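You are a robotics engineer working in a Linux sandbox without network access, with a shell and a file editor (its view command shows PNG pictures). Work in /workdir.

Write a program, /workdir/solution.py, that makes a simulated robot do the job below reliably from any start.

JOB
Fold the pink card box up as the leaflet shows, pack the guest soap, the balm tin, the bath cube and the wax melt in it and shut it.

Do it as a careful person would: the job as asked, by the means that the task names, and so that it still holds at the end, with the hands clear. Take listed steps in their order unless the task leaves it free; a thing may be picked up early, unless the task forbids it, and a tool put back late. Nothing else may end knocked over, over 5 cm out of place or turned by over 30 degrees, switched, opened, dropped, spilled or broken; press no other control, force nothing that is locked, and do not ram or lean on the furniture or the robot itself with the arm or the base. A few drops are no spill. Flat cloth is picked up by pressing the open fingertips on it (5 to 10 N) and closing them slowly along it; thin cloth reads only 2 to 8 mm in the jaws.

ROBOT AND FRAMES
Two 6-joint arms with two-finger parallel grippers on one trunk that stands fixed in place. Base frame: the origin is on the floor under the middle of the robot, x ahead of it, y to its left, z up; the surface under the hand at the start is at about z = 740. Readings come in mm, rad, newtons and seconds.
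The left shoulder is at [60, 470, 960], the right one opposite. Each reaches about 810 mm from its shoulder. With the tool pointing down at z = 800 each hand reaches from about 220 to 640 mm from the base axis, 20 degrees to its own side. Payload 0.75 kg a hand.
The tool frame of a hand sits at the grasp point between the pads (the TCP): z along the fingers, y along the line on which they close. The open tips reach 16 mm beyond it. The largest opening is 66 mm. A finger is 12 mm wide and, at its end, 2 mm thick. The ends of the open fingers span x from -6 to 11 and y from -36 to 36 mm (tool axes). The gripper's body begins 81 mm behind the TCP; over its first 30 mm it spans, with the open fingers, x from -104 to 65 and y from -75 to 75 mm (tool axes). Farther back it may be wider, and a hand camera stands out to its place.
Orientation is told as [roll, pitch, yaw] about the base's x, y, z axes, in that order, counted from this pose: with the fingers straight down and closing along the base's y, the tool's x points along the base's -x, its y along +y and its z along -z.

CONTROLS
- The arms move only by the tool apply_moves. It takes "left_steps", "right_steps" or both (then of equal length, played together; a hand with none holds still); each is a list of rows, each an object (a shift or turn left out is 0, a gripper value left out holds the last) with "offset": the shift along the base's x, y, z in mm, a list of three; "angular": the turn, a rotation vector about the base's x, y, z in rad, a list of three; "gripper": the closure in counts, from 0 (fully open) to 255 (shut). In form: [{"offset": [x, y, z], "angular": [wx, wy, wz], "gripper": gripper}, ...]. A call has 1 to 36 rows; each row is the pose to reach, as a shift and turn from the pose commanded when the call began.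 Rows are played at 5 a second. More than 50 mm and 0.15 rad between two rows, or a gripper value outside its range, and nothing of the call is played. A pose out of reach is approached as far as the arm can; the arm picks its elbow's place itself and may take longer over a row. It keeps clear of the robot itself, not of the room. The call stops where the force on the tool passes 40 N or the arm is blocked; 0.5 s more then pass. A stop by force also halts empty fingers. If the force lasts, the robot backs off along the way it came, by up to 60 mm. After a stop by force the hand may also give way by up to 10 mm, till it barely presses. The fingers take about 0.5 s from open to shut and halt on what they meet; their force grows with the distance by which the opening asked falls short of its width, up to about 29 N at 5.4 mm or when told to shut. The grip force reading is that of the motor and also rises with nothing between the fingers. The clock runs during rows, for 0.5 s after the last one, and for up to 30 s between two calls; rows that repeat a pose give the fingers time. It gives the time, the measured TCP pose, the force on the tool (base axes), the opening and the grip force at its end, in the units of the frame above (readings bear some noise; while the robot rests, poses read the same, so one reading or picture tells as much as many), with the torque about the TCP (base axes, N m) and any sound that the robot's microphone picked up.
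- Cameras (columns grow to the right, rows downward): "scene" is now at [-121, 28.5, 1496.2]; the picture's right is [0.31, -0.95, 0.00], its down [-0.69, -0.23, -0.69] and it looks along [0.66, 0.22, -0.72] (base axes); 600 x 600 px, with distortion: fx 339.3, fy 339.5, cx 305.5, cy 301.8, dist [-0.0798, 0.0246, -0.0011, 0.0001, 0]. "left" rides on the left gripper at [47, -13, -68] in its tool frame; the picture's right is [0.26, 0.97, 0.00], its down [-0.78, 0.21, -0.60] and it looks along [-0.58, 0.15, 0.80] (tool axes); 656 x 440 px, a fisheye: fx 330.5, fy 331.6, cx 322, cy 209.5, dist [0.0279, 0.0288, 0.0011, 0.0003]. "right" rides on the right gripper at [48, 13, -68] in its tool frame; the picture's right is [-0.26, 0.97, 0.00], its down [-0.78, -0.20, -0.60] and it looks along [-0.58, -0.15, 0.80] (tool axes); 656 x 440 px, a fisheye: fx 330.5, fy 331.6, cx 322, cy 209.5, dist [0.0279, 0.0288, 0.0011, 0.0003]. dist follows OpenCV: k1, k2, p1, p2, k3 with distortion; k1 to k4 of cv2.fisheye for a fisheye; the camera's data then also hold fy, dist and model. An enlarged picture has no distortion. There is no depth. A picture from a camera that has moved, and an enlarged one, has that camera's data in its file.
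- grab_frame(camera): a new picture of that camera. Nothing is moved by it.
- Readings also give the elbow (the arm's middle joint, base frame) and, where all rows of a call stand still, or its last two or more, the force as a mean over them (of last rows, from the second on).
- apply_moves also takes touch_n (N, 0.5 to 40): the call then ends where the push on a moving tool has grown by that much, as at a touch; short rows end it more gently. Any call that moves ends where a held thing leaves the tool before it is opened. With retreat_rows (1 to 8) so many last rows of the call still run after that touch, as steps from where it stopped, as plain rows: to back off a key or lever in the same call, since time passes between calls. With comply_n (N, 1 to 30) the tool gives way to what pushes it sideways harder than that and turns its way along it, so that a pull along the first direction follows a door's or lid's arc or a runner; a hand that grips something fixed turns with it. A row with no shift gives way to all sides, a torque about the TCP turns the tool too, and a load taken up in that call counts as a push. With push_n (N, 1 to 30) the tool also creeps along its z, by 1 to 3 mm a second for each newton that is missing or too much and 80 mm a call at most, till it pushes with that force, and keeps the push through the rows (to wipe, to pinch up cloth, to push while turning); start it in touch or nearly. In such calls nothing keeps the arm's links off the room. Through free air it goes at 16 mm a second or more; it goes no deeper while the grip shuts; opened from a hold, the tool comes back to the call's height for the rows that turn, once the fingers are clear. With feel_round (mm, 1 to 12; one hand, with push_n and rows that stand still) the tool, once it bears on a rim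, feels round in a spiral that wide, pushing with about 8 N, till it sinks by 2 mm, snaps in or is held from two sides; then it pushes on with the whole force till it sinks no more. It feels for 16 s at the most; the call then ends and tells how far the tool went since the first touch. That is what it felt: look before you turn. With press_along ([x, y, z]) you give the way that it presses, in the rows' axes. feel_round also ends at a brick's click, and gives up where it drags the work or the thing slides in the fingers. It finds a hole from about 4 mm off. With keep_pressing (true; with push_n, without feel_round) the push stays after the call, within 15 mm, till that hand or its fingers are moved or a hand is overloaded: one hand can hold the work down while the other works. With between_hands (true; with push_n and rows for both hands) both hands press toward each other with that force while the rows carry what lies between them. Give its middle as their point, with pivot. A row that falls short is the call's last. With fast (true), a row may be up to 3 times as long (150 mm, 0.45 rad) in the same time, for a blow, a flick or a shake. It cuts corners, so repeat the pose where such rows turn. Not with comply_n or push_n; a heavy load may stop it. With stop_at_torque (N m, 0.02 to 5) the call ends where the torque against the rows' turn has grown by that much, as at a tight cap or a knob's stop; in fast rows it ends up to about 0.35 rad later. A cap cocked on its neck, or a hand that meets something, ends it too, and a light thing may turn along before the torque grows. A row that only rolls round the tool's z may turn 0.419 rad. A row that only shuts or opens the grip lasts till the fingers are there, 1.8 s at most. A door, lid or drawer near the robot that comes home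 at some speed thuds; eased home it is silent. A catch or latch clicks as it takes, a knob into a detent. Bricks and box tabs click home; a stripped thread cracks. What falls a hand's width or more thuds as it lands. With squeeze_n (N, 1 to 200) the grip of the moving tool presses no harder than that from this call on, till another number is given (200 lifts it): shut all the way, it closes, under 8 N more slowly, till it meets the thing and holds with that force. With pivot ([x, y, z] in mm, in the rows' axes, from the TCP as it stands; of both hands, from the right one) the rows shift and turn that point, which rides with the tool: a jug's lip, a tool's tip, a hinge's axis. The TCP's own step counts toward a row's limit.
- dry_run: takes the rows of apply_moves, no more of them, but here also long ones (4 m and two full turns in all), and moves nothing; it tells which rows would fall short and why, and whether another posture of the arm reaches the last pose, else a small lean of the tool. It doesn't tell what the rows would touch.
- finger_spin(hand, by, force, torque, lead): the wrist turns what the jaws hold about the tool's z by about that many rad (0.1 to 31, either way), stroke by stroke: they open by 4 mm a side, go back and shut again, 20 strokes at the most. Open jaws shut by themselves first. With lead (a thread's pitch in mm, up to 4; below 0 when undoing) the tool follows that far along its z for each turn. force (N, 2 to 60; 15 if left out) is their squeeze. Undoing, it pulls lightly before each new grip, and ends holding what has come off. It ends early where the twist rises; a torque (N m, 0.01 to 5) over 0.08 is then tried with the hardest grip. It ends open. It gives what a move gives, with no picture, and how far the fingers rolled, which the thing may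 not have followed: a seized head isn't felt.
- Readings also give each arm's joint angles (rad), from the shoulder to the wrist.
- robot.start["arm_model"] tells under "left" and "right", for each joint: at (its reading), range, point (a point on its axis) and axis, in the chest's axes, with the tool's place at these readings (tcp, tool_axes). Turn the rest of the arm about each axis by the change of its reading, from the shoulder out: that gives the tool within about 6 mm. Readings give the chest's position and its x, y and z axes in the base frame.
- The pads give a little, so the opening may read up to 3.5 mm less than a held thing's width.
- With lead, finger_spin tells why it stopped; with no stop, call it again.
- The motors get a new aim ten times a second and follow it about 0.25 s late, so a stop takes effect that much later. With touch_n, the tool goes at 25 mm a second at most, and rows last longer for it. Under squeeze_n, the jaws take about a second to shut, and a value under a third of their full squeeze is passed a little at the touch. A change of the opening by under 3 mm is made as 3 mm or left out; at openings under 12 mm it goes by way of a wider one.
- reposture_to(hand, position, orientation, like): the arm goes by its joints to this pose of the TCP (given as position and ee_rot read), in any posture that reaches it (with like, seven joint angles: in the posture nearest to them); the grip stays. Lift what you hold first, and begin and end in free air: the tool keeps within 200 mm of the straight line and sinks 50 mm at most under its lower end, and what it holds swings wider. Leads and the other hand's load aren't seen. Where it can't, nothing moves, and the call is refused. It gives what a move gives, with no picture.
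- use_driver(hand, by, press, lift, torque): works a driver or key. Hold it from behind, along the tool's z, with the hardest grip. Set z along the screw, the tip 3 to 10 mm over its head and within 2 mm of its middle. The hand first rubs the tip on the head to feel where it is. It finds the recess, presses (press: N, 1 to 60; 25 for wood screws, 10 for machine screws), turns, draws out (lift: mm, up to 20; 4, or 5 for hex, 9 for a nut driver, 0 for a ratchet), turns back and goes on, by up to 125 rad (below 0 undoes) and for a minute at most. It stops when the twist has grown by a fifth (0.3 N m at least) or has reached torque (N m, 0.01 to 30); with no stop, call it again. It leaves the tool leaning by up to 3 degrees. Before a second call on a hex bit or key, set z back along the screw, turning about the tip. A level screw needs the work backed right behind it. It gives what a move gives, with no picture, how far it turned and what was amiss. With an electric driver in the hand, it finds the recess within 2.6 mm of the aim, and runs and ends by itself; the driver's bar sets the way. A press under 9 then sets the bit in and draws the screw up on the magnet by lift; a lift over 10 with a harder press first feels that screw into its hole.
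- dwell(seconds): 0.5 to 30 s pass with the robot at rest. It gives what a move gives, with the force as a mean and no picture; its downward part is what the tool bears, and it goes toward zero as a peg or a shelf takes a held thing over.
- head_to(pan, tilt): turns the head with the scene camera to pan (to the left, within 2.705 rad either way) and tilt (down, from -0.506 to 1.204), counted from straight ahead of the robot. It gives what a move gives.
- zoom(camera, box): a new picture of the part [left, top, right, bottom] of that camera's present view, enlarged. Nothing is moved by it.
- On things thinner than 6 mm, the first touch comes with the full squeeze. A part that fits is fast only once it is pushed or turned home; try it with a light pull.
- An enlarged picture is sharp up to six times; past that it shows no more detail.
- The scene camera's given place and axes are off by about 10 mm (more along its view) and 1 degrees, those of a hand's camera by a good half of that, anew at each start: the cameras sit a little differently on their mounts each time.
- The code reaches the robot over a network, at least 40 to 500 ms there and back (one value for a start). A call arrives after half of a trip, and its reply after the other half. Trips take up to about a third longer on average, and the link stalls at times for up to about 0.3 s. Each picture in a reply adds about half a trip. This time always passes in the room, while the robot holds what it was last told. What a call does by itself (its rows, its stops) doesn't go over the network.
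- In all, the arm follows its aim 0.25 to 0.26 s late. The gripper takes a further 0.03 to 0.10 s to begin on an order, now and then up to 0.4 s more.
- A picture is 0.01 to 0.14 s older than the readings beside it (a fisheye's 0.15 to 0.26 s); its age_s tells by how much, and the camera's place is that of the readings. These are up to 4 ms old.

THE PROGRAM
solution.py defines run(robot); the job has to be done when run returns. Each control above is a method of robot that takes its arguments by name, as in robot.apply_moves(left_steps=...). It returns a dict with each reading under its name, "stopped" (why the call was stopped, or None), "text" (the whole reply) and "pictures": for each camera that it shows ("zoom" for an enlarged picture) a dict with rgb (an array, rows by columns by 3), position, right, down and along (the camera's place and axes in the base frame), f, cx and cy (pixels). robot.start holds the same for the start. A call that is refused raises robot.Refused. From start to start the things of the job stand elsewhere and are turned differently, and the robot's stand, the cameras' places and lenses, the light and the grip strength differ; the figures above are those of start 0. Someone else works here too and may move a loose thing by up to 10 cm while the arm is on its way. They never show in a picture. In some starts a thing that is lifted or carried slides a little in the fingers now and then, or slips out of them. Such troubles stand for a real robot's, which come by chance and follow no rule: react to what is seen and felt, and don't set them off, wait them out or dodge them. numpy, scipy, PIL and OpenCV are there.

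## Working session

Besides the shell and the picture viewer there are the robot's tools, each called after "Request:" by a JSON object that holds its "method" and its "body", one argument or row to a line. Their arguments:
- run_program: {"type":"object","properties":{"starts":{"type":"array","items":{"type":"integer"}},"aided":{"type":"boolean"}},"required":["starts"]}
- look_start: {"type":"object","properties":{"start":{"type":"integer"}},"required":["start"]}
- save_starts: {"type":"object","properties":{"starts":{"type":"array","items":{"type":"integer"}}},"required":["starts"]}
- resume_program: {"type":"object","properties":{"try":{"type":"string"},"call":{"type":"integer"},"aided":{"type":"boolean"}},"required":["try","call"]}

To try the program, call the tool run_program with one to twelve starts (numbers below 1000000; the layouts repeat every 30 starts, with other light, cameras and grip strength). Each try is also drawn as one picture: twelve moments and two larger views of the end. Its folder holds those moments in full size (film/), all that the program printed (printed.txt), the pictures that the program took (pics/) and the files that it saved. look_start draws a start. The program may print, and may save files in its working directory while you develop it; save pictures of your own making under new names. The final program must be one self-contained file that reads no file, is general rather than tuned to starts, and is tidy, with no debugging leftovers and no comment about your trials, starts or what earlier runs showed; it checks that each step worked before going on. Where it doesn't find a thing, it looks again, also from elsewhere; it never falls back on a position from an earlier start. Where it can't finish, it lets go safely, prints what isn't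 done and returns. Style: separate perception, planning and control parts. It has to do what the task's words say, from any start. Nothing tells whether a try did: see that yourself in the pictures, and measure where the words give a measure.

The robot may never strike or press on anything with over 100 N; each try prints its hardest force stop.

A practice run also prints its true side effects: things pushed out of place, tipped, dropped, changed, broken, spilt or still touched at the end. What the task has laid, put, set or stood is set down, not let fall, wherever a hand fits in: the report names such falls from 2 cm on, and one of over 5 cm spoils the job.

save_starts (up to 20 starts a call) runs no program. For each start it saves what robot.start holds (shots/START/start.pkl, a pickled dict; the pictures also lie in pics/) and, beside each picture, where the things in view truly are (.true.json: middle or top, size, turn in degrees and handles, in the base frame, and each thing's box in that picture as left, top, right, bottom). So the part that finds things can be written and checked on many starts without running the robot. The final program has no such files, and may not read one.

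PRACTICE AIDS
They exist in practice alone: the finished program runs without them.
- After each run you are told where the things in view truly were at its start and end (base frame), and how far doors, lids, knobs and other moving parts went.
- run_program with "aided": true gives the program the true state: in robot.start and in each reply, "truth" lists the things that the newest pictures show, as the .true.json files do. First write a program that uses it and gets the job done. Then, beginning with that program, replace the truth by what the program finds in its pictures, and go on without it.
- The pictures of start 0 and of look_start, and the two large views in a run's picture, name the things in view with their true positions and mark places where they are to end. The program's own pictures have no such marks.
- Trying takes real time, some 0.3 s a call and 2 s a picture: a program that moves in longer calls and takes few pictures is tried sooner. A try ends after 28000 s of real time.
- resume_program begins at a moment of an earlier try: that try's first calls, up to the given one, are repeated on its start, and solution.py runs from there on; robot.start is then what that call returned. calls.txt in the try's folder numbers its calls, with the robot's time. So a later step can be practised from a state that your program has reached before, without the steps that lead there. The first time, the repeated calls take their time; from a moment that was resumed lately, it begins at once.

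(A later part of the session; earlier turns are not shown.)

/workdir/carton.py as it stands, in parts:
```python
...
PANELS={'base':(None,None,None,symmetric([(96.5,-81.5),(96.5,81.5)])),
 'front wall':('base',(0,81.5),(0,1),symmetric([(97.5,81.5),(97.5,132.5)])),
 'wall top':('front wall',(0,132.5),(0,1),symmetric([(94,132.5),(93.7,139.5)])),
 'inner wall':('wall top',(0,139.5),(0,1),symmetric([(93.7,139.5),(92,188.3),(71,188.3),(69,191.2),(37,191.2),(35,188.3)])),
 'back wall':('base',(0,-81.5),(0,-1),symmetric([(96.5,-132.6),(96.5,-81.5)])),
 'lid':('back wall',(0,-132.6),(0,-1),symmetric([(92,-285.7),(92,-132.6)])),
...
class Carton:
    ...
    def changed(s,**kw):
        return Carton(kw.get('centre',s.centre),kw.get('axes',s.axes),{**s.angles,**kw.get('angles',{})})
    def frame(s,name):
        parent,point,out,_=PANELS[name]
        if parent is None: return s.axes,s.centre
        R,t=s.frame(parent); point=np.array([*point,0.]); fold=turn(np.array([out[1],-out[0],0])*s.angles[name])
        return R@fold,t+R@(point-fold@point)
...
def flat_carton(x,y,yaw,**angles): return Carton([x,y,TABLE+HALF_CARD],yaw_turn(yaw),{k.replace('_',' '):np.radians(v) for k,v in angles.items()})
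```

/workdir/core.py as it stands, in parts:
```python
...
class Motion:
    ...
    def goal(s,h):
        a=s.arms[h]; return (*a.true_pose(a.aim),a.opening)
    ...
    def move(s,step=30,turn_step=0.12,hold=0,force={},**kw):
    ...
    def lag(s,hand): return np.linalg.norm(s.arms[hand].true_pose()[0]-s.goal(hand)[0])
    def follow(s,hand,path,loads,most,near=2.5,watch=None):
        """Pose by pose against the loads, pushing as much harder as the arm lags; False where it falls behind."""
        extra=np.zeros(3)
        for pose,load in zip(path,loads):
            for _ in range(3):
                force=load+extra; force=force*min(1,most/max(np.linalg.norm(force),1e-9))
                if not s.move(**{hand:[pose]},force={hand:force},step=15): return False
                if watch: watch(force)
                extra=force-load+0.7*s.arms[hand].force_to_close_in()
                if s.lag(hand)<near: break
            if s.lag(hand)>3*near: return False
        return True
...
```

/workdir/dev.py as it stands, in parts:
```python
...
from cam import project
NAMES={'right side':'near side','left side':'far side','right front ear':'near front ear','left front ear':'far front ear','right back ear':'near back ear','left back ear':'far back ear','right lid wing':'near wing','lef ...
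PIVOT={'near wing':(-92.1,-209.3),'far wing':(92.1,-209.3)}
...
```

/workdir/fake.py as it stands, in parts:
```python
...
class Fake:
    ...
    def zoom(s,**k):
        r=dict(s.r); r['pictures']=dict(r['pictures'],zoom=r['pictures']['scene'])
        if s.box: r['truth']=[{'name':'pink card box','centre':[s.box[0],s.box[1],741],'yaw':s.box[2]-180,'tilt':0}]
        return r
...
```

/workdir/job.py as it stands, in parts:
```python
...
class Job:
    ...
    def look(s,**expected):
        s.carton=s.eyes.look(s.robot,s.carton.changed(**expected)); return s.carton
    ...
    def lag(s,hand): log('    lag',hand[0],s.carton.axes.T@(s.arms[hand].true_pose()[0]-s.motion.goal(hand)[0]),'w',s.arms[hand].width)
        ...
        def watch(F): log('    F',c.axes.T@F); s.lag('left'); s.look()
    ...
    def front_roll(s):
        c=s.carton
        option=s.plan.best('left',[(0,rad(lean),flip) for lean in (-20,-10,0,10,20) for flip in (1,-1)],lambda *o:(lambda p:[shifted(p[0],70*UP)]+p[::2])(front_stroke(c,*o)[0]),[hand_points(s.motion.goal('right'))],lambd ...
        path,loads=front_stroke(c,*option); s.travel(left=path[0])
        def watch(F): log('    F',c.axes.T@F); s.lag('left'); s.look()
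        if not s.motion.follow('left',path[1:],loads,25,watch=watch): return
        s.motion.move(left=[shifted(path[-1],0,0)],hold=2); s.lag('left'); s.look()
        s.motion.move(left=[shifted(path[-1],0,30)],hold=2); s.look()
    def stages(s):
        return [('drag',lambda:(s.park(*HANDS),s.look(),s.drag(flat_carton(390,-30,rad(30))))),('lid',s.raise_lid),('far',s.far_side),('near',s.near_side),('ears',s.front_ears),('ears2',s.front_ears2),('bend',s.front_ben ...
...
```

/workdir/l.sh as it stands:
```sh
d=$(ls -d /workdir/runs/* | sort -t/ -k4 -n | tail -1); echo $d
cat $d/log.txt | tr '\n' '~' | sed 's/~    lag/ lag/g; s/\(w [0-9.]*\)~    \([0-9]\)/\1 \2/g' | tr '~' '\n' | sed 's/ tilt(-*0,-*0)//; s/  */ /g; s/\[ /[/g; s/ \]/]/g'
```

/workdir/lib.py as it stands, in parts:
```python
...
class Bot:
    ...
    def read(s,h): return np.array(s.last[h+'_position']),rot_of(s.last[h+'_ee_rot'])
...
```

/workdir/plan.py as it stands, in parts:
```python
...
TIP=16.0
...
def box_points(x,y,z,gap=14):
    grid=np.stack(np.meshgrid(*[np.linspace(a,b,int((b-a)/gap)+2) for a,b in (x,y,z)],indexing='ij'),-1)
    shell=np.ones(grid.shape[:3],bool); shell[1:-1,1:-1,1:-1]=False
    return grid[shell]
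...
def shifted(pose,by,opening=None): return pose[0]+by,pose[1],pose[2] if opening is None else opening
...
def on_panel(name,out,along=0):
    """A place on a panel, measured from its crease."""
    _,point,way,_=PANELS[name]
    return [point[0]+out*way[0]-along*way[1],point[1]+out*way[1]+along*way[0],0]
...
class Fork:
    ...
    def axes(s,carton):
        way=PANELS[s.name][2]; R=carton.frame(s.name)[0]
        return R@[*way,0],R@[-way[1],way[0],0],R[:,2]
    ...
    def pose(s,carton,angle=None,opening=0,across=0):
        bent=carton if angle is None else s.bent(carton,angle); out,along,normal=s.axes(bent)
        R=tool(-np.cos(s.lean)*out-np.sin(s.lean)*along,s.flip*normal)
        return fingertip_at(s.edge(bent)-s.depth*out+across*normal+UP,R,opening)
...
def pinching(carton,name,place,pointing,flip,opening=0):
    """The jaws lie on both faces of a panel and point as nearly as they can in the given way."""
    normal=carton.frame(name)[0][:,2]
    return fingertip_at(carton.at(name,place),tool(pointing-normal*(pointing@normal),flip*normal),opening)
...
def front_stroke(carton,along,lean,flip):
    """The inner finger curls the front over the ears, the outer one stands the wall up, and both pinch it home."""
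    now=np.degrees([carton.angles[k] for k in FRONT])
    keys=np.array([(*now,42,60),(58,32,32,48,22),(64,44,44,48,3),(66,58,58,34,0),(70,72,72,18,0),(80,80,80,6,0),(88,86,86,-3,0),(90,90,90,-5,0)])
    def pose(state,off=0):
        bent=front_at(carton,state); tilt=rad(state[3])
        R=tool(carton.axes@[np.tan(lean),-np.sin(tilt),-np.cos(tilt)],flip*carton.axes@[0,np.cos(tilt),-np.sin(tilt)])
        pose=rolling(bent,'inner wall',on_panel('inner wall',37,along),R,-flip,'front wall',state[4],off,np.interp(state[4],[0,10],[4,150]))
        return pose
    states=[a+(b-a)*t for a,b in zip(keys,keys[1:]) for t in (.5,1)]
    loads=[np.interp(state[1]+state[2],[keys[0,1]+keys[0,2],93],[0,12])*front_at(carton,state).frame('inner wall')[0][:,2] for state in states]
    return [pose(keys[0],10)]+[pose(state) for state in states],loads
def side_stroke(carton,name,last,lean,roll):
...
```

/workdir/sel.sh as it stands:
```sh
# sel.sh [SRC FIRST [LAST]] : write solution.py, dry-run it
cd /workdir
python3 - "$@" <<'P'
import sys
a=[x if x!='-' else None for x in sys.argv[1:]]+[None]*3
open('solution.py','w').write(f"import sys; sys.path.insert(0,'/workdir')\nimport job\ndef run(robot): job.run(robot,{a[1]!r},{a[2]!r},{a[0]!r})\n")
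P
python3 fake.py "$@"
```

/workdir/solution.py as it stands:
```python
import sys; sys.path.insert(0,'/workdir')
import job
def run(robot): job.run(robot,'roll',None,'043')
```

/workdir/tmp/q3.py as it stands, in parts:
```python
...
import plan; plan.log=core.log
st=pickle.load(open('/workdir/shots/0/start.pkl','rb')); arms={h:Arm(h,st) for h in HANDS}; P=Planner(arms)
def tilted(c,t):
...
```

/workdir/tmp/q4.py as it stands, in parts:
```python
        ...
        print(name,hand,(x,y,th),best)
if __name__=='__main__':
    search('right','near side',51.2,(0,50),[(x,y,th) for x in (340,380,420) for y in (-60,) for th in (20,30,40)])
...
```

```bash
cd /workdir && python3 - <<'P'
s=open('plan.py').read()
a=s.index("    keys=np.array([(*now,42,60)"); b=s.index("    def pose(state,off=0)")
s=s[:a]+"    keys=np.array([(*now,42,60,0,0),(60,30,16,50,20,4,1),(80,32,18,50,5,6,3),(91,38,22,45,0,6,6),(91,55,35,22,-1,5,11),(91,68,45,7,-2,4,11),(91,78,55,-5,-2,4,9),(91,85,70,-8,-3,3,6),(90,90,90,-8,-6,1,3)])\n"+s[b:]
a=s.index("    loads=[np.interp(state[1]+state[2]"); b=s.index("    return [pose(keys[0],10)]")
s=s[:a]+"    loads=[carton.axes@[0,-state[5],-state[6]] for state in states]\n"+s[b:]
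open('plan.py','w').write(s)
s=open('core.py').read()
s=s.replace("def follow(s,hand,path,loads,most,near=2.5","def follow(s,hand,path,loads,most,near=3.5")
open('core.py','w').write(s)
P
sh sel.sh 043 roll
```

```text
== roll at call 181
  plan left [0.0, -0.17, 1.0] margin 11
== end at call 228
fake done
```

Request:
{"method": "resume_program", "body": {
  "try": "043_start0",
  "call": 181,
  "aided": true
}}

```text
start 0: the program ran to its end; ended at 341 s after 22 calls; force stops 1, the hardest at 40 N; side effects: treat box is still touched; treat box front is still touched; treat box inner is still touched; picture: runs/046_start0/film.png
truly, at the start (base frame, mm): pink card box middle [493.0, -20.0, 741.0], turned -171.0 degrees; guest soap middle [393.0, 302.0, 757.0], turned -89.0 degrees; pink card box inside top [493.0, -22.0, 743.0], turned -171.0 degrees; balm tin middle [460.0, 276.0, 755.0], turned -93.0 degrees; bath cube middle [528.0, 303.0, 758.0], turned -100.0 degrees; wax melt middle [594.0, 279.0, 755.0], turned -87.0 degrees; pink card box right side middle [372.0, -40.0, 741.0], turned to 0.0 degrees (shut 90.0, open 0.0); pink card box right front ear middle [355.0, 67.0, 741.0], turned to -0.0 degrees (shut 90.0, open 0.0); pink card box right back ear middle [390.0, -145.0, 741.0], turned to 0.0 degrees (shut 90.0, open 0.0); pink card box front wall middle [476.0, 86.0, 741.0], turned to -0.0 degrees (shut 90.0, open 0.0); pink card box back wall middle [510.0, -126.0, 741.0], turned to -0.0 degrees (shut 90.0, open 0.0); pink card box wall top middle [471.0, 114.0, 741.0], turned to -0.0 degrees (shut 90.0, open 0.0); treat tray middle [492.0, 281.0, 745.0], turned -93.0 degrees; pink card box inner wall middle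 [467.0, 142.0, 741.0], turned to -0.0 degrees (shut 90.0, open 0.0); pink card box right lid wing middle [417.0, -248.0, 741.0], turned to 0.0 degrees (shut 90.0, open 0.0); pink card box lid middle [527.0, -227.0, 741.0], turned to 0.0 degrees (shut 90.0, open 0.0)
truly, at the end (base frame, mm): pink card box middle [402.0, -30.0, 742.0], turned -147.0 degrees; guest soap middle [393.0, 302.0, 757.0], turned -89.0 degrees; pink card box inside top [403.0, -32.0, 743.0], turned -147.0 degrees; balm tin middle [460.0, 276.0, 755.0], turned -93.0 degrees; bath cube middle [528.0, 303.0, 758.0], turned -100.0 degrees; wax melt middle [594.0, 279.0, 755.0], turned -87.0 degrees; pink card box wall top middle [358.0, 36.0, 795.0], turned to 36.3 degrees (shut 90.0, open 0.0); pink card box inner wall middle [371.0, 17.0, 812.0], turned to 18.4 degrees (shut 90.0, open 0.0); pink card box front wall middle [357.0, 38.0, 767.0], turned to 90.6 degrees (shut 90.0, open 0.0); pink card box back wall middle [460.0, -120.0, 741.0], turned to 0.0 degrees (shut 90.0, open 0.0); pink card box left front ear middle [419.0, 72.0, 770.0], turned to 93.5 degrees (shut 90.0, open 0.0); pink card box right front ear middle [301.0, -5.0, 771.0], turned to 93.6 degrees (shut 90.0, open 0.0); pink card box right side middle [318.0, -85.0, 767.0], turned to 82.7 degrees (shut 90.0, open 0.0); pink card box left side middle [485.0, 24.0, 767.0], turned to 82.8 degrees (shut 90.0, open 0.0); pink card box right back ear middle [358.0, -179.0, 764.0], turned to -39.4 degrees (shut 90.0, open 0.0); pink card box left back ear middle [555.0, -50.0, 764.0], turned to -39.8 degrees (shut 90.0, open 0.0)
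truly, parts that move: pink card box right side turns from 90 (shut) to 0 (open) degrees: 0 at the start, 0 to 82.7 on the way, 82.7 at the end; pink card box right front ear turns from 90 (shut) to 0 (open) degrees: -0 at the start, -0 to 148.1 on the way, 93.6 at the end; pink card box right back ear turns from 90 (shut) to 0 (open) degrees: 0 at the start, -39.4 to 0 on the way, -39.4 at the end; pink card box front wall turns from 90 (shut) to 0 (open) degrees: -0 at the start, -0 to 95.4 on the way, 90.6 at the end; pink card box back wall turns from 90 (shut) to 0 (open) degrees: -0 at the start, -0 to 0.1 on the way, 0 at the end; pink card box wall top turns from 90 (shut) to 0 (open) degrees: -0 at the start, -0 to 45.2 on the way, 36.3 at the end; pink card box inner wall turns from 90 (shut) to 0 (open) degrees: -0 at the start, -0 to 21.9 on the way, 18.4 at the end; pink card box right lid wing turns from 90 (shut) to 0 (open) degrees: 0 at the start, 0 to 0 on the way, 0 at the end
```

```bash
cd /workdir; sh l.sh
```

```text
/workdir/runs/046_start0
== roll at call 181
 plan left [0.0, -0.17, 1.0] margin 11
 F [0. -2. -0.5] lag l [-0.9 0.9 -0.7] w 65.6 186 (399,-28,0) th33.3 fw=41 wt=32 iw=15
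 F [0.6 -4.7 -1.1] lag l [1.5 -1.5 2.2] w 52.8 188 (399,-28,0) th33.3 fw=50 wt=42 iw=20 ffe=81 nfe=81
 F [-0.2 -5.5 -3.] lag l [0.8 0.3 0.5] w 49.6 190 (399,-28,0) th33.4 fw=58 wt=45 iw=22 ffe=83 nfe=83
 F [-0.8 -7.8 -5.] lag l [0.1 -1.8 1.3] w 49.6 192 (399,-28,0) th33.4 fw=76 wt=38 iw=19 ffe=87 nfe=87
 F [-0.8 -4.8 -5.3] lag l [0.3 -4.8 7.3] w 51.2 194 (399,-28,0) th33.3 fw=89 wt=30 iw=16 ffe=90 nfe=90
 F [-1. -2.9 -7.4] lag l [0.2 -4.8 7.1] w 50.8 196 (399,-28,0) th33.3 
 F [-1.2 -0.5 -9.1] lag l [0.3 -5. 6.9] w 50.4 198 (399,-28,0) th33.3 
 F [-1.4 2.5 -11.8] lag l [0.3 -2. 12.4] w 52.4 200 (399,-28,0) th33.3 fw=93 wt=29 iw=15 ffe=124 nfe=125
 F [-1.6 -9.8 -22.9] lag l [0.3 -4. 12.2] w 52.0 202 (399,-28,0) th33.4 fw=95 wt=27 ffe=147 nfe=148
 text: stopped in row 1 (left hand): the force on the tool passed its limit at 40 N (the readings are from after the stop); the commanded pose is now the measured one
 !! STOPPED stopped in row 1 (left hand): the force on the tool passed its limit at 40 N (the readings are from after the stop); the commanded pose is now the measured one
== end at call 203
```

```bash
cd /workdir && python3 - <<'P'
s=open('plan.py').read()
a=s.index("    keys=np.array([(*now,42,60"); b=s.index("    def pose(state,off=0)")
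s=s[:a]+"    keys=np.array([(*now,42,60,0,0),(60,35,18,42,40,5,2),(82,42,22,38,20,4,8),(89,58,32,22,12,2,12),(90,70,43,7,4,2,12),(90,78,55,-5,-1,2,10),(90,85,70,-8,-3,2,6),(90,90,90,-8,-6,1,3)])\n"+s[b:]
open('plan.py','w').write(s)
P
sh sel.sh 043 roll
```

```text
== roll at call 181
  plan left [0.0, -0.17, 1.0] margin 12
== end at call 232
fake done
```

Request:
{"method": "resume_program", "body": {
  "try": "043_start0",
  "call": 181,
  "aided": true
}}

```text
start 0: the program ran to its end; ended at 356 s after 43 calls; force stops 0; side effects: treat box is still touched; treat box front is still touched; treat box inner is still touched; picture: runs/047_start0/film.png
truly, at the start (base frame, mm): pink card box middle [493.0, -20.0, 741.0], turned -171.0 degrees; guest soap middle [393.0, 302.0, 757.0], turned -89.0 degrees; pink card box inside top [493.0, -22.0, 743.0], turned -171.0 degrees; balm tin middle [460.0, 276.0, 755.0], turned -93.0 degrees; bath cube middle [528.0, 303.0, 758.0], turned -100.0 degrees; wax melt middle [594.0, 279.0, 755.0], turned -87.0 degrees; pink card box right side middle [372.0, -40.0, 741.0], turned to 0.0 degrees (shut 90.0, open 0.0); pink card box right front ear middle [355.0, 67.0, 741.0], turned to -0.0 degrees (shut 90.0, open 0.0); pink card box right back ear middle [390.0, -145.0, 741.0], turned to 0.0 degrees (shut 90.0, open 0.0); pink card box front wall middle [476.0, 86.0, 741.0], turned to -0.0 degrees (shut 90.0, open 0.0); pink card box back wall middle [510.0, -126.0, 741.0], turned to -0.0 degrees (shut 90.0, open 0.0); pink card box wall top middle [471.0, 114.0, 741.0], turned to -0.0 degrees (shut 90.0, open 0.0); treat tray middle [492.0, 281.0, 745.0], turned -93.0 degrees; pink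 card box inner wall middle [467.0, 142.0, 741.0], turned to -0.0 degrees (shut 90.0, open 0.0); pink card box right lid wing middle [417.0, -248.0, 741.0], turned to 0.0 degrees (shut 90.0, open 0.0); pink card box lid middle [527.0, -227.0, 741.0], turned to 0.0 degrees (shut 90.0, open 0.0)
truly, at the end (base frame, mm): pink card box middle [401.0, -31.0, 741.0], turned -146.0 degrees; guest soap middle [393.0, 302.0, 757.0], turned -89.0 degrees; pink card box inside top [402.0, -32.0, 743.0], turned -146.0 degrees; balm tin middle [460.0, 276.0, 755.0], turned -93.0 degrees; bath cube middle [528.0, 303.0, 758.0], turned -100.0 degrees; wax melt middle [594.0, 279.0, 755.0], turned -87.0 degrees; pink card box wall top middle [358.0, 34.0, 792.0], turned to 95.3 degrees (shut 90.0, open 0.0); pink card box inner wall middle [365.0, 24.0, 768.0], turned to 62.6 degrees (shut 90.0, open 0.0); pink card box front wall middle [356.0, 37.0, 767.0], turned to 90.5 degrees (shut 90.0, open 0.0); pink card box back wall middle [461.0, -120.0, 741.0], turned to 0.1 degrees (shut 90.0, open 0.0); pink card box right front ear middle [302.0, -3.0, 767.0], turned to 90.0 degrees (shut 90.0, open 0.0); pink card box right side middle [321.0, -84.0, 767.0], turned to 90.1 degrees (shut 90.0, open 0.0); pink card box left side middle [481.0, 23.0, 767.0], turned to 90.1 degrees (shut 90.0, open 0.0); pink card box right back ear middle [362.0, -178.0, 767.0], turned to -39.2 degrees (shut 90.0, open 0.0); pink card box left back ear middle [552.0, -50.0, 767.0], turned to -39.7 degrees (shut 90.0, open 0.0); pink card box lid middle [515.0, -201.0, 767.0], turned to 19.1 degrees (shut 90.0, open 0.0)
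truly, parts that move: pink card box right side turns from 90 (shut) to 0 (open) degrees: 0 at the start, 0 to 90.1 on the way, 90.1 at the end; pink card box right front ear turns from 90 (shut) to 0 (open) degrees: -0 at the start, -0 to 93.3 on the way, 90 at the end; pink card box right back ear turns from 90 (shut) to 0 (open) degrees: 0 at the start, -39.2 to 0 on the way, -39.2 at the end; pink card box front wall turns from 90 (shut) to 0 (open) degrees: -0 at the start, -0 to 90.5 on the way, 90.5 at the end; pink card box back wall turns from 90 (shut) to 0 (open) degrees: -0 at the start, -0 to 0.1 on the way, 0.1 at the end; pink card box wall top turns from 90 (shut) to 0 (open) degrees: -0 at the start, -0 to 98 on the way, 95.3 at the end; pink card box inner wall turns from 90 (shut) to 0 (open) degrees: -0 at the start, -0 to 62.6 on the way, 62.6 at the end; pink card box right lid wing turns from 90 (shut) to 0 (open) degrees: 0 at the start, 0 to 0 on the way, 0 at the end
```

```bash
cd /workdir; sh l.sh
```

```text
/workdir/runs/047_start0
== roll at call 181
 plan left [0.0, -0.17, 1.0] margin 12
 F [-0. -2.5 -1.] lag l [-0.5 1.1 -0.1] w 65.6 186 (399,-28,0) th33.3 fw=42 wt=32 iw=15 ffe=79 nfe=79
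 F [0.3 -7.4 -3.7] lag l [1. -2.2 0.2] w 65.6 188 (399,-28,0) th33.3 fw=56 wt=42 iw=20 ffe=83 nfe=83
 F [-0.2 -1.7 -3.5] lag l [0.9 2.4 -2.2] w 65.6 190 (399,-28,0) th33.4 fw=62 wt=48 iw=23 ffe=84 nfe=84
 F [-0.8 -3.7 -6.9] lag l [0.7 1.9 -4.3] w 65.6 192 (399,-28,0) th33.4 fw=74 wt=54 iw=26 ffe=87 nfe=86
 F [-1.2 -2.4 -4.] lag l [0.5 -0.1 -3.1] w 65.6 194 (399,-28,0) th33.4 fw=76 wt=52 iw=25
 F [-1.2 3.1 -1.9] lag l [0.9 2.7 -0.4] w 65.6 196 (399,-28,0) th33.4 fw=80 wt=57 iw=27 ffe=88 nfe=88
 F [-2.1 -0.6 -6.7] lag l [0.8 0.9 -2.9] w 61.2 198 (399,-28,0) th33.4 fw=85 wt=67 iw=31 fs=85 ffe=93 ns=85 nfe=93
 F [-2.5 0.8 -4.4] lag l [0.8 1. -1.2] w 54.4 200 (399,-28,0) th33.3 wt=74 iw=32 fs=86 ffe=89 ns=86 nfe=89
 F [-2.9 0.4 -4.1] lag l [0.6 0.4 0.] w 47.6 202 (399,-28,0) th33.4 fw=87 wt=81 fs=88 ffe=90 ns=88 nfe=90
 F [-3.1 -0.1 -3.4] lag l [0.4 0.2 1.6] w 42.0 204 (399,-28,0) th33.4 fw=89 wt=87 fs=89 ffe=91 ns=89 nfe=91
 F [-3.3 -1.3 -3.9] lag l [0.4 1. 3.2] w 37.2 206 (399,-28,0) th33.4 fw=90 wt=93 iw=34 fs=90 ns=90
 F [-3.4 -4.4 -5.1] lag l [0.2 1. 6.4] w 32.4 208 (399,-28,0) th33.4 wt=96 iw=38
 F [-3.6 -9.5 -10.9] lag l [-0.2 1.4 1.5] w 32.0 210 (399,-28,0) th33.4 wt=98 iw=43
 F [-3.5 -12.2 -11.] lag l [-0.6 -0.1 3.1] w 26.0 212 (401,-30,0) th33.5 iw=54
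 F [-3.3 -13.2 -11.8] lag l [-1. -2.2 7.5] w 21.6 214 (401,-30,0) th33.7 wt=97 iw=60
 F [-3. -14.7 -16.5] lag l [-1.1 -2.2 7.5] w 21.6 216 (401,-30,0) th33.7 
 F [-2.5 -15.2 -19.7] lag l [-1. -2.3 7.5] w 21.2 218 (401,-30,0) th33.7 
 F [-2. -14.3 -20.4] lag l [-1. -5.5 9.8] w 21.2 220 (401,-31,0) th33.7 
 F [-1.6 -11.8 -22.] lag l [-1. -5.5 9.8] w 21.2 222 (401,-31,0) th33.7 ffe=90 nfe=90
 F [-1.2 -9.4 -23.1] lag l [-1.1 -5.4 9.8] w 20.8 224 (401,-31,0) th33.7 
== end at call 224
```

```bash
cd /workdir && python3 - <<'P'
s=open('plan.py').read()
a=s.index("    keys=np.array([(*now,42,60"); b=s.index("    def pose(state,off=0)")
s=s[:a]+"    keys=np.array([(*now,42,60,0,0,42),(60,42,20,42,40,5,3,42),(82,52,25,38,20,3,6,42),(88,68,30,20,14,1,6,42),(90,84,33,5,8,1,7,43),(90,95,42,-5,2,2,9,43),(90,95,60,-12,-3,0,2,37),(90,90,90,-18,-6,0,0,31)])\n"+s[b:]
s=s.replace("on_panel('inner wall',37,along),R,-flip","on_panel('inner wall',state[7],along),R,-flip")
open('plan.py','w').write(s)
s=open('job.py').read()
a=s.index("        if not s.motion.follow('left',path[1:],loads,25,watch=watch)"); b=s.index("    def stages")
s=s[:a]+'''        s.motion.move(left=path[1:7],force={'left':loads[:6]},step=12); watch(loads[5])
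        if not s.motion.follow('left',path[7:-4],loads[6:-4],25,watch=watch): return
        for pose,load in zip(path[-4:],loads[-4:]):
            s.motion.move(left=[pose],force={'left':load},hold=1); watch(load); log(s.motion.reply['left_finger_force'])
        for _ in range(3):
            s.motion.move(left=[shifted(path[-1],0,s.arms['left'].width+3),shifted(path[-1],0,0)],hold=2); s.lag('left'); s.look(); log(s.motion.reply['left_finger_force'])
        s.motion.move(left=[shifted(path[-1],0,40)],hold=2); s.look()
'''+s[b:]
open('job.py','w').write(s)
P
sh sel.sh 043 roll
```

```text
== roll at call 181
  plan left [0.0, -0.17, 1.0] margin 2
  !! room left 0.04 [51.2 67.4 33.4  9.9 98.6 81.8]
  !! room left 0.04 [51.2 67.4 33.4  9.9 98.6 81.8]
  !! room left 0.04 [51.2 67.4 33.4  9.9 98.6 81.8]
  !! room left 0.04 [51.2 67.4 33.4  9.9 98.6 81.8]
  !! room left 0.04 [51.2 67.4 33.4  9.9 98.6 81.8]
  !! room left 0.04 [51.2 67.4 33.4  9.9 98.6 81.8]
  !! room left 0.04 [51.2 67.4 33.4  9.9 98.6 81.8]
  !! room left 0.04 [51.2 67.4 33.4  9.9 98.6 81.8]
== end at call 214
fake done
```

```bash
cd /workdir && sed -i 's/(90,95,60,-12,-3,0,2,37),(90,90,90,-18,-6,0,0,31)/(90,95,60,-9,-3,0,2,36),(90,90,90,-12,-6,0,0,30)/' plan.py && sh sel.sh 043 roll | tail -4
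```

```text
== roll at call 181
  plan left [0.0, -0.17, 1.0] margin 10
== end at call 214
fake done
```

Request:
{"method": "resume_program", "body": {
  "try": "043_start0",
  "call": 181,
  "aided": true
}}

```text
start 0: the program ran to its end; ended at 351 s after 29 calls; force stops 1, the hardest at 40 N; side effects: treat box inner is still touched; picture: runs/048_start0/film.png
truly, at the start (base frame, mm): pink card box middle [493.0, -20.0, 741.0], turned -171.0 degrees; guest soap middle [393.0, 302.0, 757.0], turned -89.0 degrees; pink card box inside top [493.0, -22.0, 743.0], turned -171.0 degrees; balm tin middle [460.0, 276.0, 755.0], turned -93.0 degrees; bath cube middle [528.0, 303.0, 758.0], turned -100.0 degrees; wax melt middle [594.0, 279.0, 755.0], turned -87.0 degrees; pink card box right side middle [372.0, -40.0, 741.0], turned to 0.0 degrees (shut 90.0, open 0.0); pink card box right front ear middle [355.0, 67.0, 741.0], turned to -0.0 degrees (shut 90.0, open 0.0); pink card box right back ear middle [390.0, -145.0, 741.0], turned to 0.0 degrees (shut 90.0, open 0.0); pink card box front wall middle [476.0, 86.0, 741.0], turned to -0.0 degrees (shut 90.0, open 0.0); pink card box back wall middle [510.0, -126.0, 741.0], turned to -0.0 degrees (shut 90.0, open 0.0); pink card box wall top middle [471.0, 114.0, 741.0], turned to -0.0 degrees (shut 90.0, open 0.0); treat tray middle [492.0, 281.0, 745.0], turned -93.0 degrees; pink card box inner wall middle [467.0, 142.0, 741.0], turned to -0.0 degrees (shut 90.0, open 0.0); pink card box right lid wing middle [417.0, -248.0, 741.0], turned to 0.0 degrees (shut 90.0, open 0.0); pink card box lid middle [527.0, -227.0, 741.0], turned to 0.0 degrees (shut 90.0, open 0.0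)
truly, at the end (base frame, mm): pink card box middle [400.0, -27.0, 742.0], turned -146.0 degrees; guest soap middle [393.0, 302.0, 757.0], turned -89.0 degrees; pink card box inside top [401.0, -28.0, 743.0], turned -146.0 degrees; balm tin middle [460.0, 276.0, 755.0], turned -93.0 degrees; bath cube middle [528.0, 303.0, 758.0], turned -100.0 degrees; wax melt middle [594.0, 279.0, 755.0], turned -87.0 degrees; pink card box inner wall middle [364.0, 26.0, 775.0], turned to 78.6 degrees (shut 90.0, open 0.0); pink card box wall top middle [353.0, 40.0, 794.0], turned to 68.4 degrees (shut 90.0, open 0.0); pink card box front wall middle [353.0, 42.0, 767.0], turned to 86.7 degrees (shut 90.0, open 0.0); pink card box back wall middle [460.0, -115.0, 742.0], turned to -0.2 degrees (shut 90.0, open 0.0); pink card box right front ear middle [300.0, 0.0, 767.0], turned to 89.4 degrees (shut 90.0, open 0.0); pink card box right side middle [320.0, -81.0, 767.0], turned to 89.8 degrees (shut 90.0, open 0.0); pink card box left side middle [479.0, 28.0, 767.0], turned to 89.8 degrees (shut 90.0, open 0.0); pink card box right back ear middle [362.0, -174.0, 767.0], turned to -39.2 degrees (shut 90.0, open 0.0); pink card box left back ear middle [551.0, -44.0, 767.0], turned to -39.6 degrees (shut 90.0, open 0.0); pink card box lid middle [515.0, -195.0, 768.0], turned to 20.7 degrees (shut 90.0, open 0.0)
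truly, parts that move: pink card box right side turns from 90 (shut) to 0 (open) degrees: 0 at the start, 0 to 90 on the way, 89.8 at the end; pink card box right front ear turns from 90 (shut) to 0 (open) degrees: -0 at the start, -0 to 96.3 on the way, 89.4 at the end; pink card box right back ear turns from 90 (shut) to 0 (open) degrees: 0 at the start, -39.2 to 0 on the way, -39.2 at the end; pink card box front wall turns from 90 (shut) to 0 (open) degrees: -0 at the start, -0 to 90.6 on the way, 86.7 at the end; pink card box back wall turns from 90 (shut) to 0 (open) degrees: -0 at the start, -0.2 to 1.5 on the way, -0.2 at the end; pink card box wall top turns from 90 (shut) to 0 (open) degrees: -0 at the start, -0 to 97.9 on the way, 68.4 at the end; pink card box inner wall turns from 90 (shut) to 0 (open) degrees: -0 at the start, -0 to 110.4 on the way, 78.6 at the end; pink card box right lid wing turns from 90 (shut) to 0 (open) degrees: 0 at the start, 0 to 0 on the way, 0 at the end
```

```bash
cd /workdir; sh l.sh
```

```text
/workdir/runs/048_start0
== roll at call 181
 plan left [0.0, -0.17, 1.0] margin 10
 F [0. -1. -6.] lag l [0.9 -0.7 -0.6] w 66.0 186 (399,-28,0) th33.3 fw=90 wt=64 iw=32 fs=85 ffe=96 ns=85 nfe=96
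 F [0. -1. -6.5] lag l [1.2 0.9 -1.9] w 62.0 188 (399,-28,0) th33.4 wt=76 iw=33 fs=88 ffe=95 ns=88 nfe=95
 F [-0.5 -0.6 -5.9] lag l [1. 1.5 -1.8] w 56.0 190 (399,-28,0) th33.3 wt=86 fs=89 ffe=94 ns=89 nfe=94
 F [-1. -1.7 -6.3] lag l [0.5 1. -1.5] w 49.2 192 (399,-28,0) th33.4 fw=88 wt=96 iw=32 fs=90 ffe=90 ns=90 nfe=90
 F [-1.1 -2.3 -6.6] lag l [0.3 0.4 -0.9] w 41.6 194 (399,-28,0) th33.3 fw=89 wt=97 iw=39
 F [0. -1. -5.5] lag l [0.2 1. 0.1] w 33.2 196 (399,-28,0) th33.4 fw=90 iw=47
4.7
 F [0. 0. -2.] lag l [0.1 2.3 -0.] w 25.2 198 (399,-28,0) th33.4 iw=59
5.6
 F [0. 0. -1.] lag l [-0. -0.7 1.3] w 24.0 200 (399,-28,1) th33.4 tilt(0,1) wt=95 iw=63
25.4
 F [0. 0. 0.] lag l [-0.1 -2.8 2.8] w 22.0 202 (400,-28,2) th33.3 tilt(0,1) wt=86 iw=76 bw=2
25.6
 text: stopped in row 2 (right hand): the force on the tool passed its limit at 40 N (the readings are from after the stop); the commanded pose is now the measured one
 !! STOPPED stopped in row 2 (right hand): the force on the tool passed its limit at 40 N (the readings are from after the stop); the commanded pose is now the measured one lag l [0. 0. 0.] w 19.6 204 (402,-31,0) th33.8 wt=79 iw=86 bw=0
22.3 lag l [-0.3 -2.8 6.9] w 15.6 206 (402,-31,1) th33.9 tilt(-0,1) wt=72 iw=98 ffe=92 nfe=92
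24.5 lag l [-0.8 -1.1 6.] w 10.8 208 (403,-32,1) th34.4 wt=70 iw=110 ffe=90 nfe=90
27.0
 210 (400,-27,0) th34.5 fw=87 wt=68 iw=79
== end at call 210
```

```bash
cd /workdir && python3 - <<'P'
s=open('plan.py').read()
a=s.index("    keys=np.array([(*now,42,60"); b=s.index("    def pose(state,off=0)")
s=s[:a]+"    keys=np.array([(*now,42,60,0,0,42),(60,42,20,42,40,5,3,42),(82,52,25,38,20,2,6,42),(88,68,30,20,14,1,6,42),(89,84,33,5,8,1,6,43),(89,95,42,-4,4,1,7,44),(89,95,60,-8,1,0,9,44),(90,75,105,-8,-6,-3,0,42)])\n"+s[b:]
open('plan.py','w').write(s)
s=open('job.py').read()
a=s.index("        s.motion.move(left=path[1:7]"); b=s.index("    def stages")
s=s[:a]+'''        s.motion.move(left=path[1:-4],force={'left':loads[:-4]},step=12); watch(loads[-5])
        s.motion.move(left=path[-4:-2],force={'left':loads[-4:-2]},step=6,hold=1); watch(loads[-3])
        s.motion.move(left=path[-2:],force={'left':loads[-2:],'right':-10*UP},right=[s.motion.goal('right')],step=6,hold=2); watch(loads[-1]); log(s.motion.reply['left_finger_force'])
        for _ in range(4):
            s.motion.move(left=[shifted(path[-1],0,s.arms['left'].width+3),shifted(path[-1],0,0)],force={'left':loads[-1]},hold=2); s.lag('left'); s.look(); log(s.motion.reply['left_finger_force'])
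        s.motion.move(left=[shifted(path[-1],0,0)],force={'left':-18*UP},hold=2); s.lag('left'); s.look()
        s.motion.move(left=[shifted(path[-1],0,40)],hold=2); s.look()
'''+s[b:]
open('job.py','w').write(s)
P
sh sel.sh 043 roll
```

```text
== roll at call 181
  plan left [0.0, -0.17, 1.0] margin 15
== end at call 202
fake done
```

Request:
{"method": "resume_program", "body": {
  "try": "043_start0",
  "call": 181,
  "aided": true
}}

```text
start 0: the program ran to its end; ended at 347 s after 21 calls; force stops 0; side effects: treat box is still touched; picture: runs/049_start0/film.png
truly, at the start (base frame, mm): pink card box middle [493.0, -20.0, 741.0], turned -171.0 degrees; guest soap middle [393.0, 302.0, 757.0], turned -89.0 degrees; pink card box inside top [493.0, -22.0, 743.0], turned -171.0 degrees; balm tin middle [460.0, 276.0, 755.0], turned -93.0 degrees; bath cube middle [528.0, 303.0, 758.0], turned -100.0 degrees; wax melt middle [594.0, 279.0, 755.0], turned -87.0 degrees; pink card box right side middle [372.0, -40.0, 741.0], turned to 0.0 degrees (shut 90.0, open 0.0); pink card box right front ear middle [355.0, 67.0, 741.0], turned to -0.0 degrees (shut 90.0, open 0.0); pink card box right back ear middle [390.0, -145.0, 741.0], turned to 0.0 degrees (shut 90.0, open 0.0); pink card box front wall middle [476.0, 86.0, 741.0], turned to -0.0 degrees (shut 90.0, open 0.0); pink card box back wall middle [510.0, -126.0, 741.0], turned to -0.0 degrees (shut 90.0, open 0.0); pink card box wall top middle [471.0, 114.0, 741.0], turned to -0.0 degrees (shut 90.0, open 0.0); treat tray middle [492.0, 281.0, 745.0], turned -93.0 degrees; pink card box inner wall middle [467.0, 142.0, 741.0], turned to -0.0 degrees (shut 90.0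, open 0.0); pink card box right lid wing middle [417.0, -248.0, 741.0], turned to 0.0 degrees (shut 90.0, open 0.0); pink card box lid middle [527.0, -227.0, 741.0], turned to 0.0 degrees (shut 90.0, open 0.0)
truly, at the end (base frame, mm): pink card box middle [400.0, -29.0, 741.0], turned -146.0 degrees; guest soap middle [393.0, 302.0, 757.0], turned -89.0 degrees; pink card box inside top [401.0, -30.0, 743.0], turned -146.0 degrees; balm tin middle [460.0, 276.0, 755.0], turned -93.0 degrees; bath cube middle [528.0, 303.0, 758.0], turned -100.0 degrees; wax melt middle [594.0, 279.0, 755.0], turned -87.0 degrees; pink card box front wall middle [355.0, 39.0, 767.0], turned to 89.8 degrees (shut 90.0, open 0.0); pink card box inner wall middle [359.0, 33.0, 770.0], turned to 109.0 degrees (shut 90.0, open 0.0); pink card box wall top middle [357.0, 36.0, 794.0], turned to 69.5 degrees (shut 90.0, open 0.0); pink card box back wall middle [460.0, -118.0, 741.0], turned to 0.0 degrees (shut 90.0, open 0.0); pink card box right front ear middle [301.0, -1.0, 767.0], turned to 89.6 degrees (shut 90.0, open 0.0); pink card box right side middle [320.0, -82.0, 767.0], turned to 89.9 degrees (shut 90.0, open 0.0); pink card box left side middle [481.0, 25.0, 767.0], turned to 89.9 degrees (shut 90.0, open 0.0); pink card box right back ear middle [360.0, -176.0, 767.0], turned to -39.2 degrees (shut 90.0, open 0.0); pink card box left back ear middle [551.0, -49.0, 767.0], turned to -39.7 degrees (shut 90.0, open 0.0); pink card box lid middle [514.0, -199.0, 767.0], turned to 19.3 degrees (shut 90.0, open 0.0)
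truly, parts that move: pink card box right side turns from 90 (shut) to 0 (open) degrees: 0 at the start, 0 to 90.1 on the way, 89.9 at the end; pink card box right front ear turns from 90 (shut) to 0 (open) degrees: -0 at the start, -0 to 90 on the way, 89.6 at the end; pink card box right back ear turns from 90 (shut) to 0 (open) degrees: 0 at the start, -39.2 to 0 on the way, -39.2 at the end; pink card box front wall turns from 90 (shut) to 0 (open) degrees: -0 at the start, -0 to 90.5 on the way, 89.8 at the end; pink card box back wall turns from 90 (shut) to 0 (open) degrees: -0 at the start, -0 to 0.5 on the way, 0 at the end; pink card box wall top turns from 90 (shut) to 0 (open) degrees: -0 at the start, -0 to 97.3 on the way, 69.5 at the end; pink card box inner wall turns from 90 (shut) to 0 (open) degrees: -0 at the start, -0 to 111.8 on the way, 109 at the end; pink card box right lid wing turns from 90 (shut) to 0 (open) degrees: 0 at the start, 0 to 0 on the way, 0 at the end
```

```bash
cd /workdir; sh l.sh
```

```text
/workdir/runs/049_start0
== roll at call 181
 plan left [0.0, -0.17, 1.0] margin 15
 F [0. -1. -7.] lag l [1.2 -0.2 -1.5] w 44.0 186 (399,-28,0) th33.3 fw=88 wt=97 iw=40 fs=90 ffe=90 ns=90 nfe=90
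 F [0. 0. -9.] lag l [0.9 1.8 -4.5] w 33.2 188 (399,-28,0) th33.3 iw=60
 F [-0. 3. 0.] lag l [0.8 2.6 0.6] w 11.2 190 (400,-28,0) th33.4 fw=90 wt=69 iw=110
9.3 lag l [0.6 2.7 1.] w 9.6 192 (400,-29,0) th33.5 iw=112
29.2 lag l [0.6 2.7 2.] w 9.6 194 (400,-28,0) th33.6 
28.9 lag l [0.3 2.2 2.2] w 9.6 196 (400,-29,0) th33.6 
28.9 lag l [0.3 2.4 3.4] w 9.6 198 (400,-29,1) th33.7 wt=69 iw=111
28.9 lag l [0.5 2.1 2.] w 9.6 200 (400,-29,0) th33.6 wt=70 iw=110
 202 (400,-29,0) th33.7 fw=90 iw=109
== end at call 202
```

```bash
cd /workdir && python3 -c "
from PIL import Image
import glob
f=sorted(glob.glob('runs/049_start0/pics/*zoom.png'))[-1]; im=Image.open(f); print(f,im.size)
im.crop((100,130,400,430)).resize((800,800),Image.LANCZOS).save('tmp/a.png')"
```

```text
runs/049_start0/pics/241_zoom.png (600, 600)
```

View /workdir/tmp/a.png

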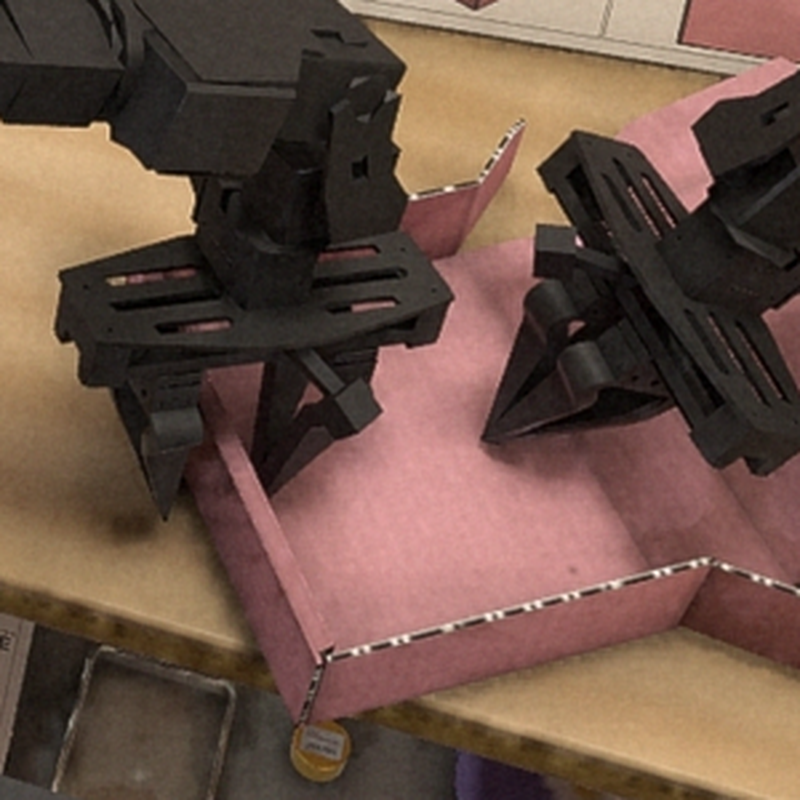

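```bash
cd /workdir
cat > tmp/w1.py <<'E'
import sys; sys.path.insert(0,'/workdir')
from job import *
import pickle
st=pickle.load(open('/workdir/shots/0/start.pkl','rb')); arms={h:Arm(h,st) for h in HANDS}
def dist(c,names,P):
    out=np.inf
    for n in names:
        R,t=c.frame(n); L=(P-t)@R; o=np.array(PANELS[n][3]); d=np.maximum(0,np.maximum(o.min(0)-L[:,:2],L[:,:2]-o.max(0)))
        out=min(out,np.sqrt((d**2).sum(1)+L[:,2]**2).min()-1.4)
    return out
import plan
DENSE=np.array([(x,y,TIP-66*t) for t in np.linspace(0,1.35,40) for x in np.linspace(-5-25*min(t,1),7+20*min(t,1),12) for y in np.linspace(6.5*min(t,1),2+25*min(t,1),8)])
DB=np.vstack([box_points(*b,gap=3) for b in (((-22,20),(-77,77),(-102,-77)),((-43,12),(-22,22),(-150,-90)),((-120,-62),(-25,25),(-145,-98)),((38,65),(-15,15),(-97,-60)))])
def dense(pose):
    p,R,o=pose; f=DENSE+[0,o/2+1.4,0]; return np.vstack([f,f*[1,-1,1],DB])@R.T+p
def wp(c,name,r,v,lean,flip):
    sg=PANELS[name][2][0]; return pinching(c,name,[sg*(92+r),-132.6-v,0],c.frame(name)[0]@[-sg*np.sin(lean),np.cos(lean),0],flip)
if __name__=='__main__':
  c=flat_carton(390,0,0,lid=45)
  for r,v in ((22,108),(26,112)):
    for lean in (15,25,35,45):
        for flip in (1,-1):
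            print(r,v,lean,flip,[int(dist(b:=c.changed(angles={'far wing':rad(a)}),['lid','flap'],dense(wp(b,'far wing',r,v,rad(lean),flip)))) for a in (0,30,60,90,110,120,130,140,150)])
E
python3 tmp/w1.py
```

```text
22 108 15 1 [0, 0, -1, 0, -1, -1, -1, -1, -1]
22 108 15 -1 [10, 10, 9, 6, -1, -1, -1, -1, -1]
22 108 25 1 [7, 6, 6, 5, 2, 1, -1, -1, -1]
22 108 25 -1 [14, 14, 14, 14, 8, 2, -1, -1, -1]
22 108 35 1 [16, 16, 16, 16, 12, 10, -1, -1, -1]
22 108 35 -1 [14, 14, 14, 14, 12, 8, -1, -1, -1]
22 108 45 1 [17, 17, 17, 17, 14, 12, 6, -1, -1]
22 108 45 -1 [15, 15, 15, 15, 13, 11, 3, -1, -1]
26 112 15 1 [2, 2, 1, 1, 0, 0, -1, -1, -1]
26 112 15 -1 [14, 14, 13, 10, 0, -1, -1, -1, -1]
26 112 25 1 [12, 12, 11, 10, 7, 6, 0, -1, -1]
26 112 25 -1 [18, 18, 18, 18, 12, 6, 0, -1, -1]
26 112 35 1 [20, 20, 20, 20, 17, 15, 1, -1, -1]
26 112 35 -1 [18, 18, 18, 18, 16, 13, 1, -1, -1]
26 112 45 1 [21, 21, 21, 21, 18, 16, 9, -1, -1]
26 112 45 -1 [19, 19, 19, 19, 17, 15, 6, -1, -1]
```

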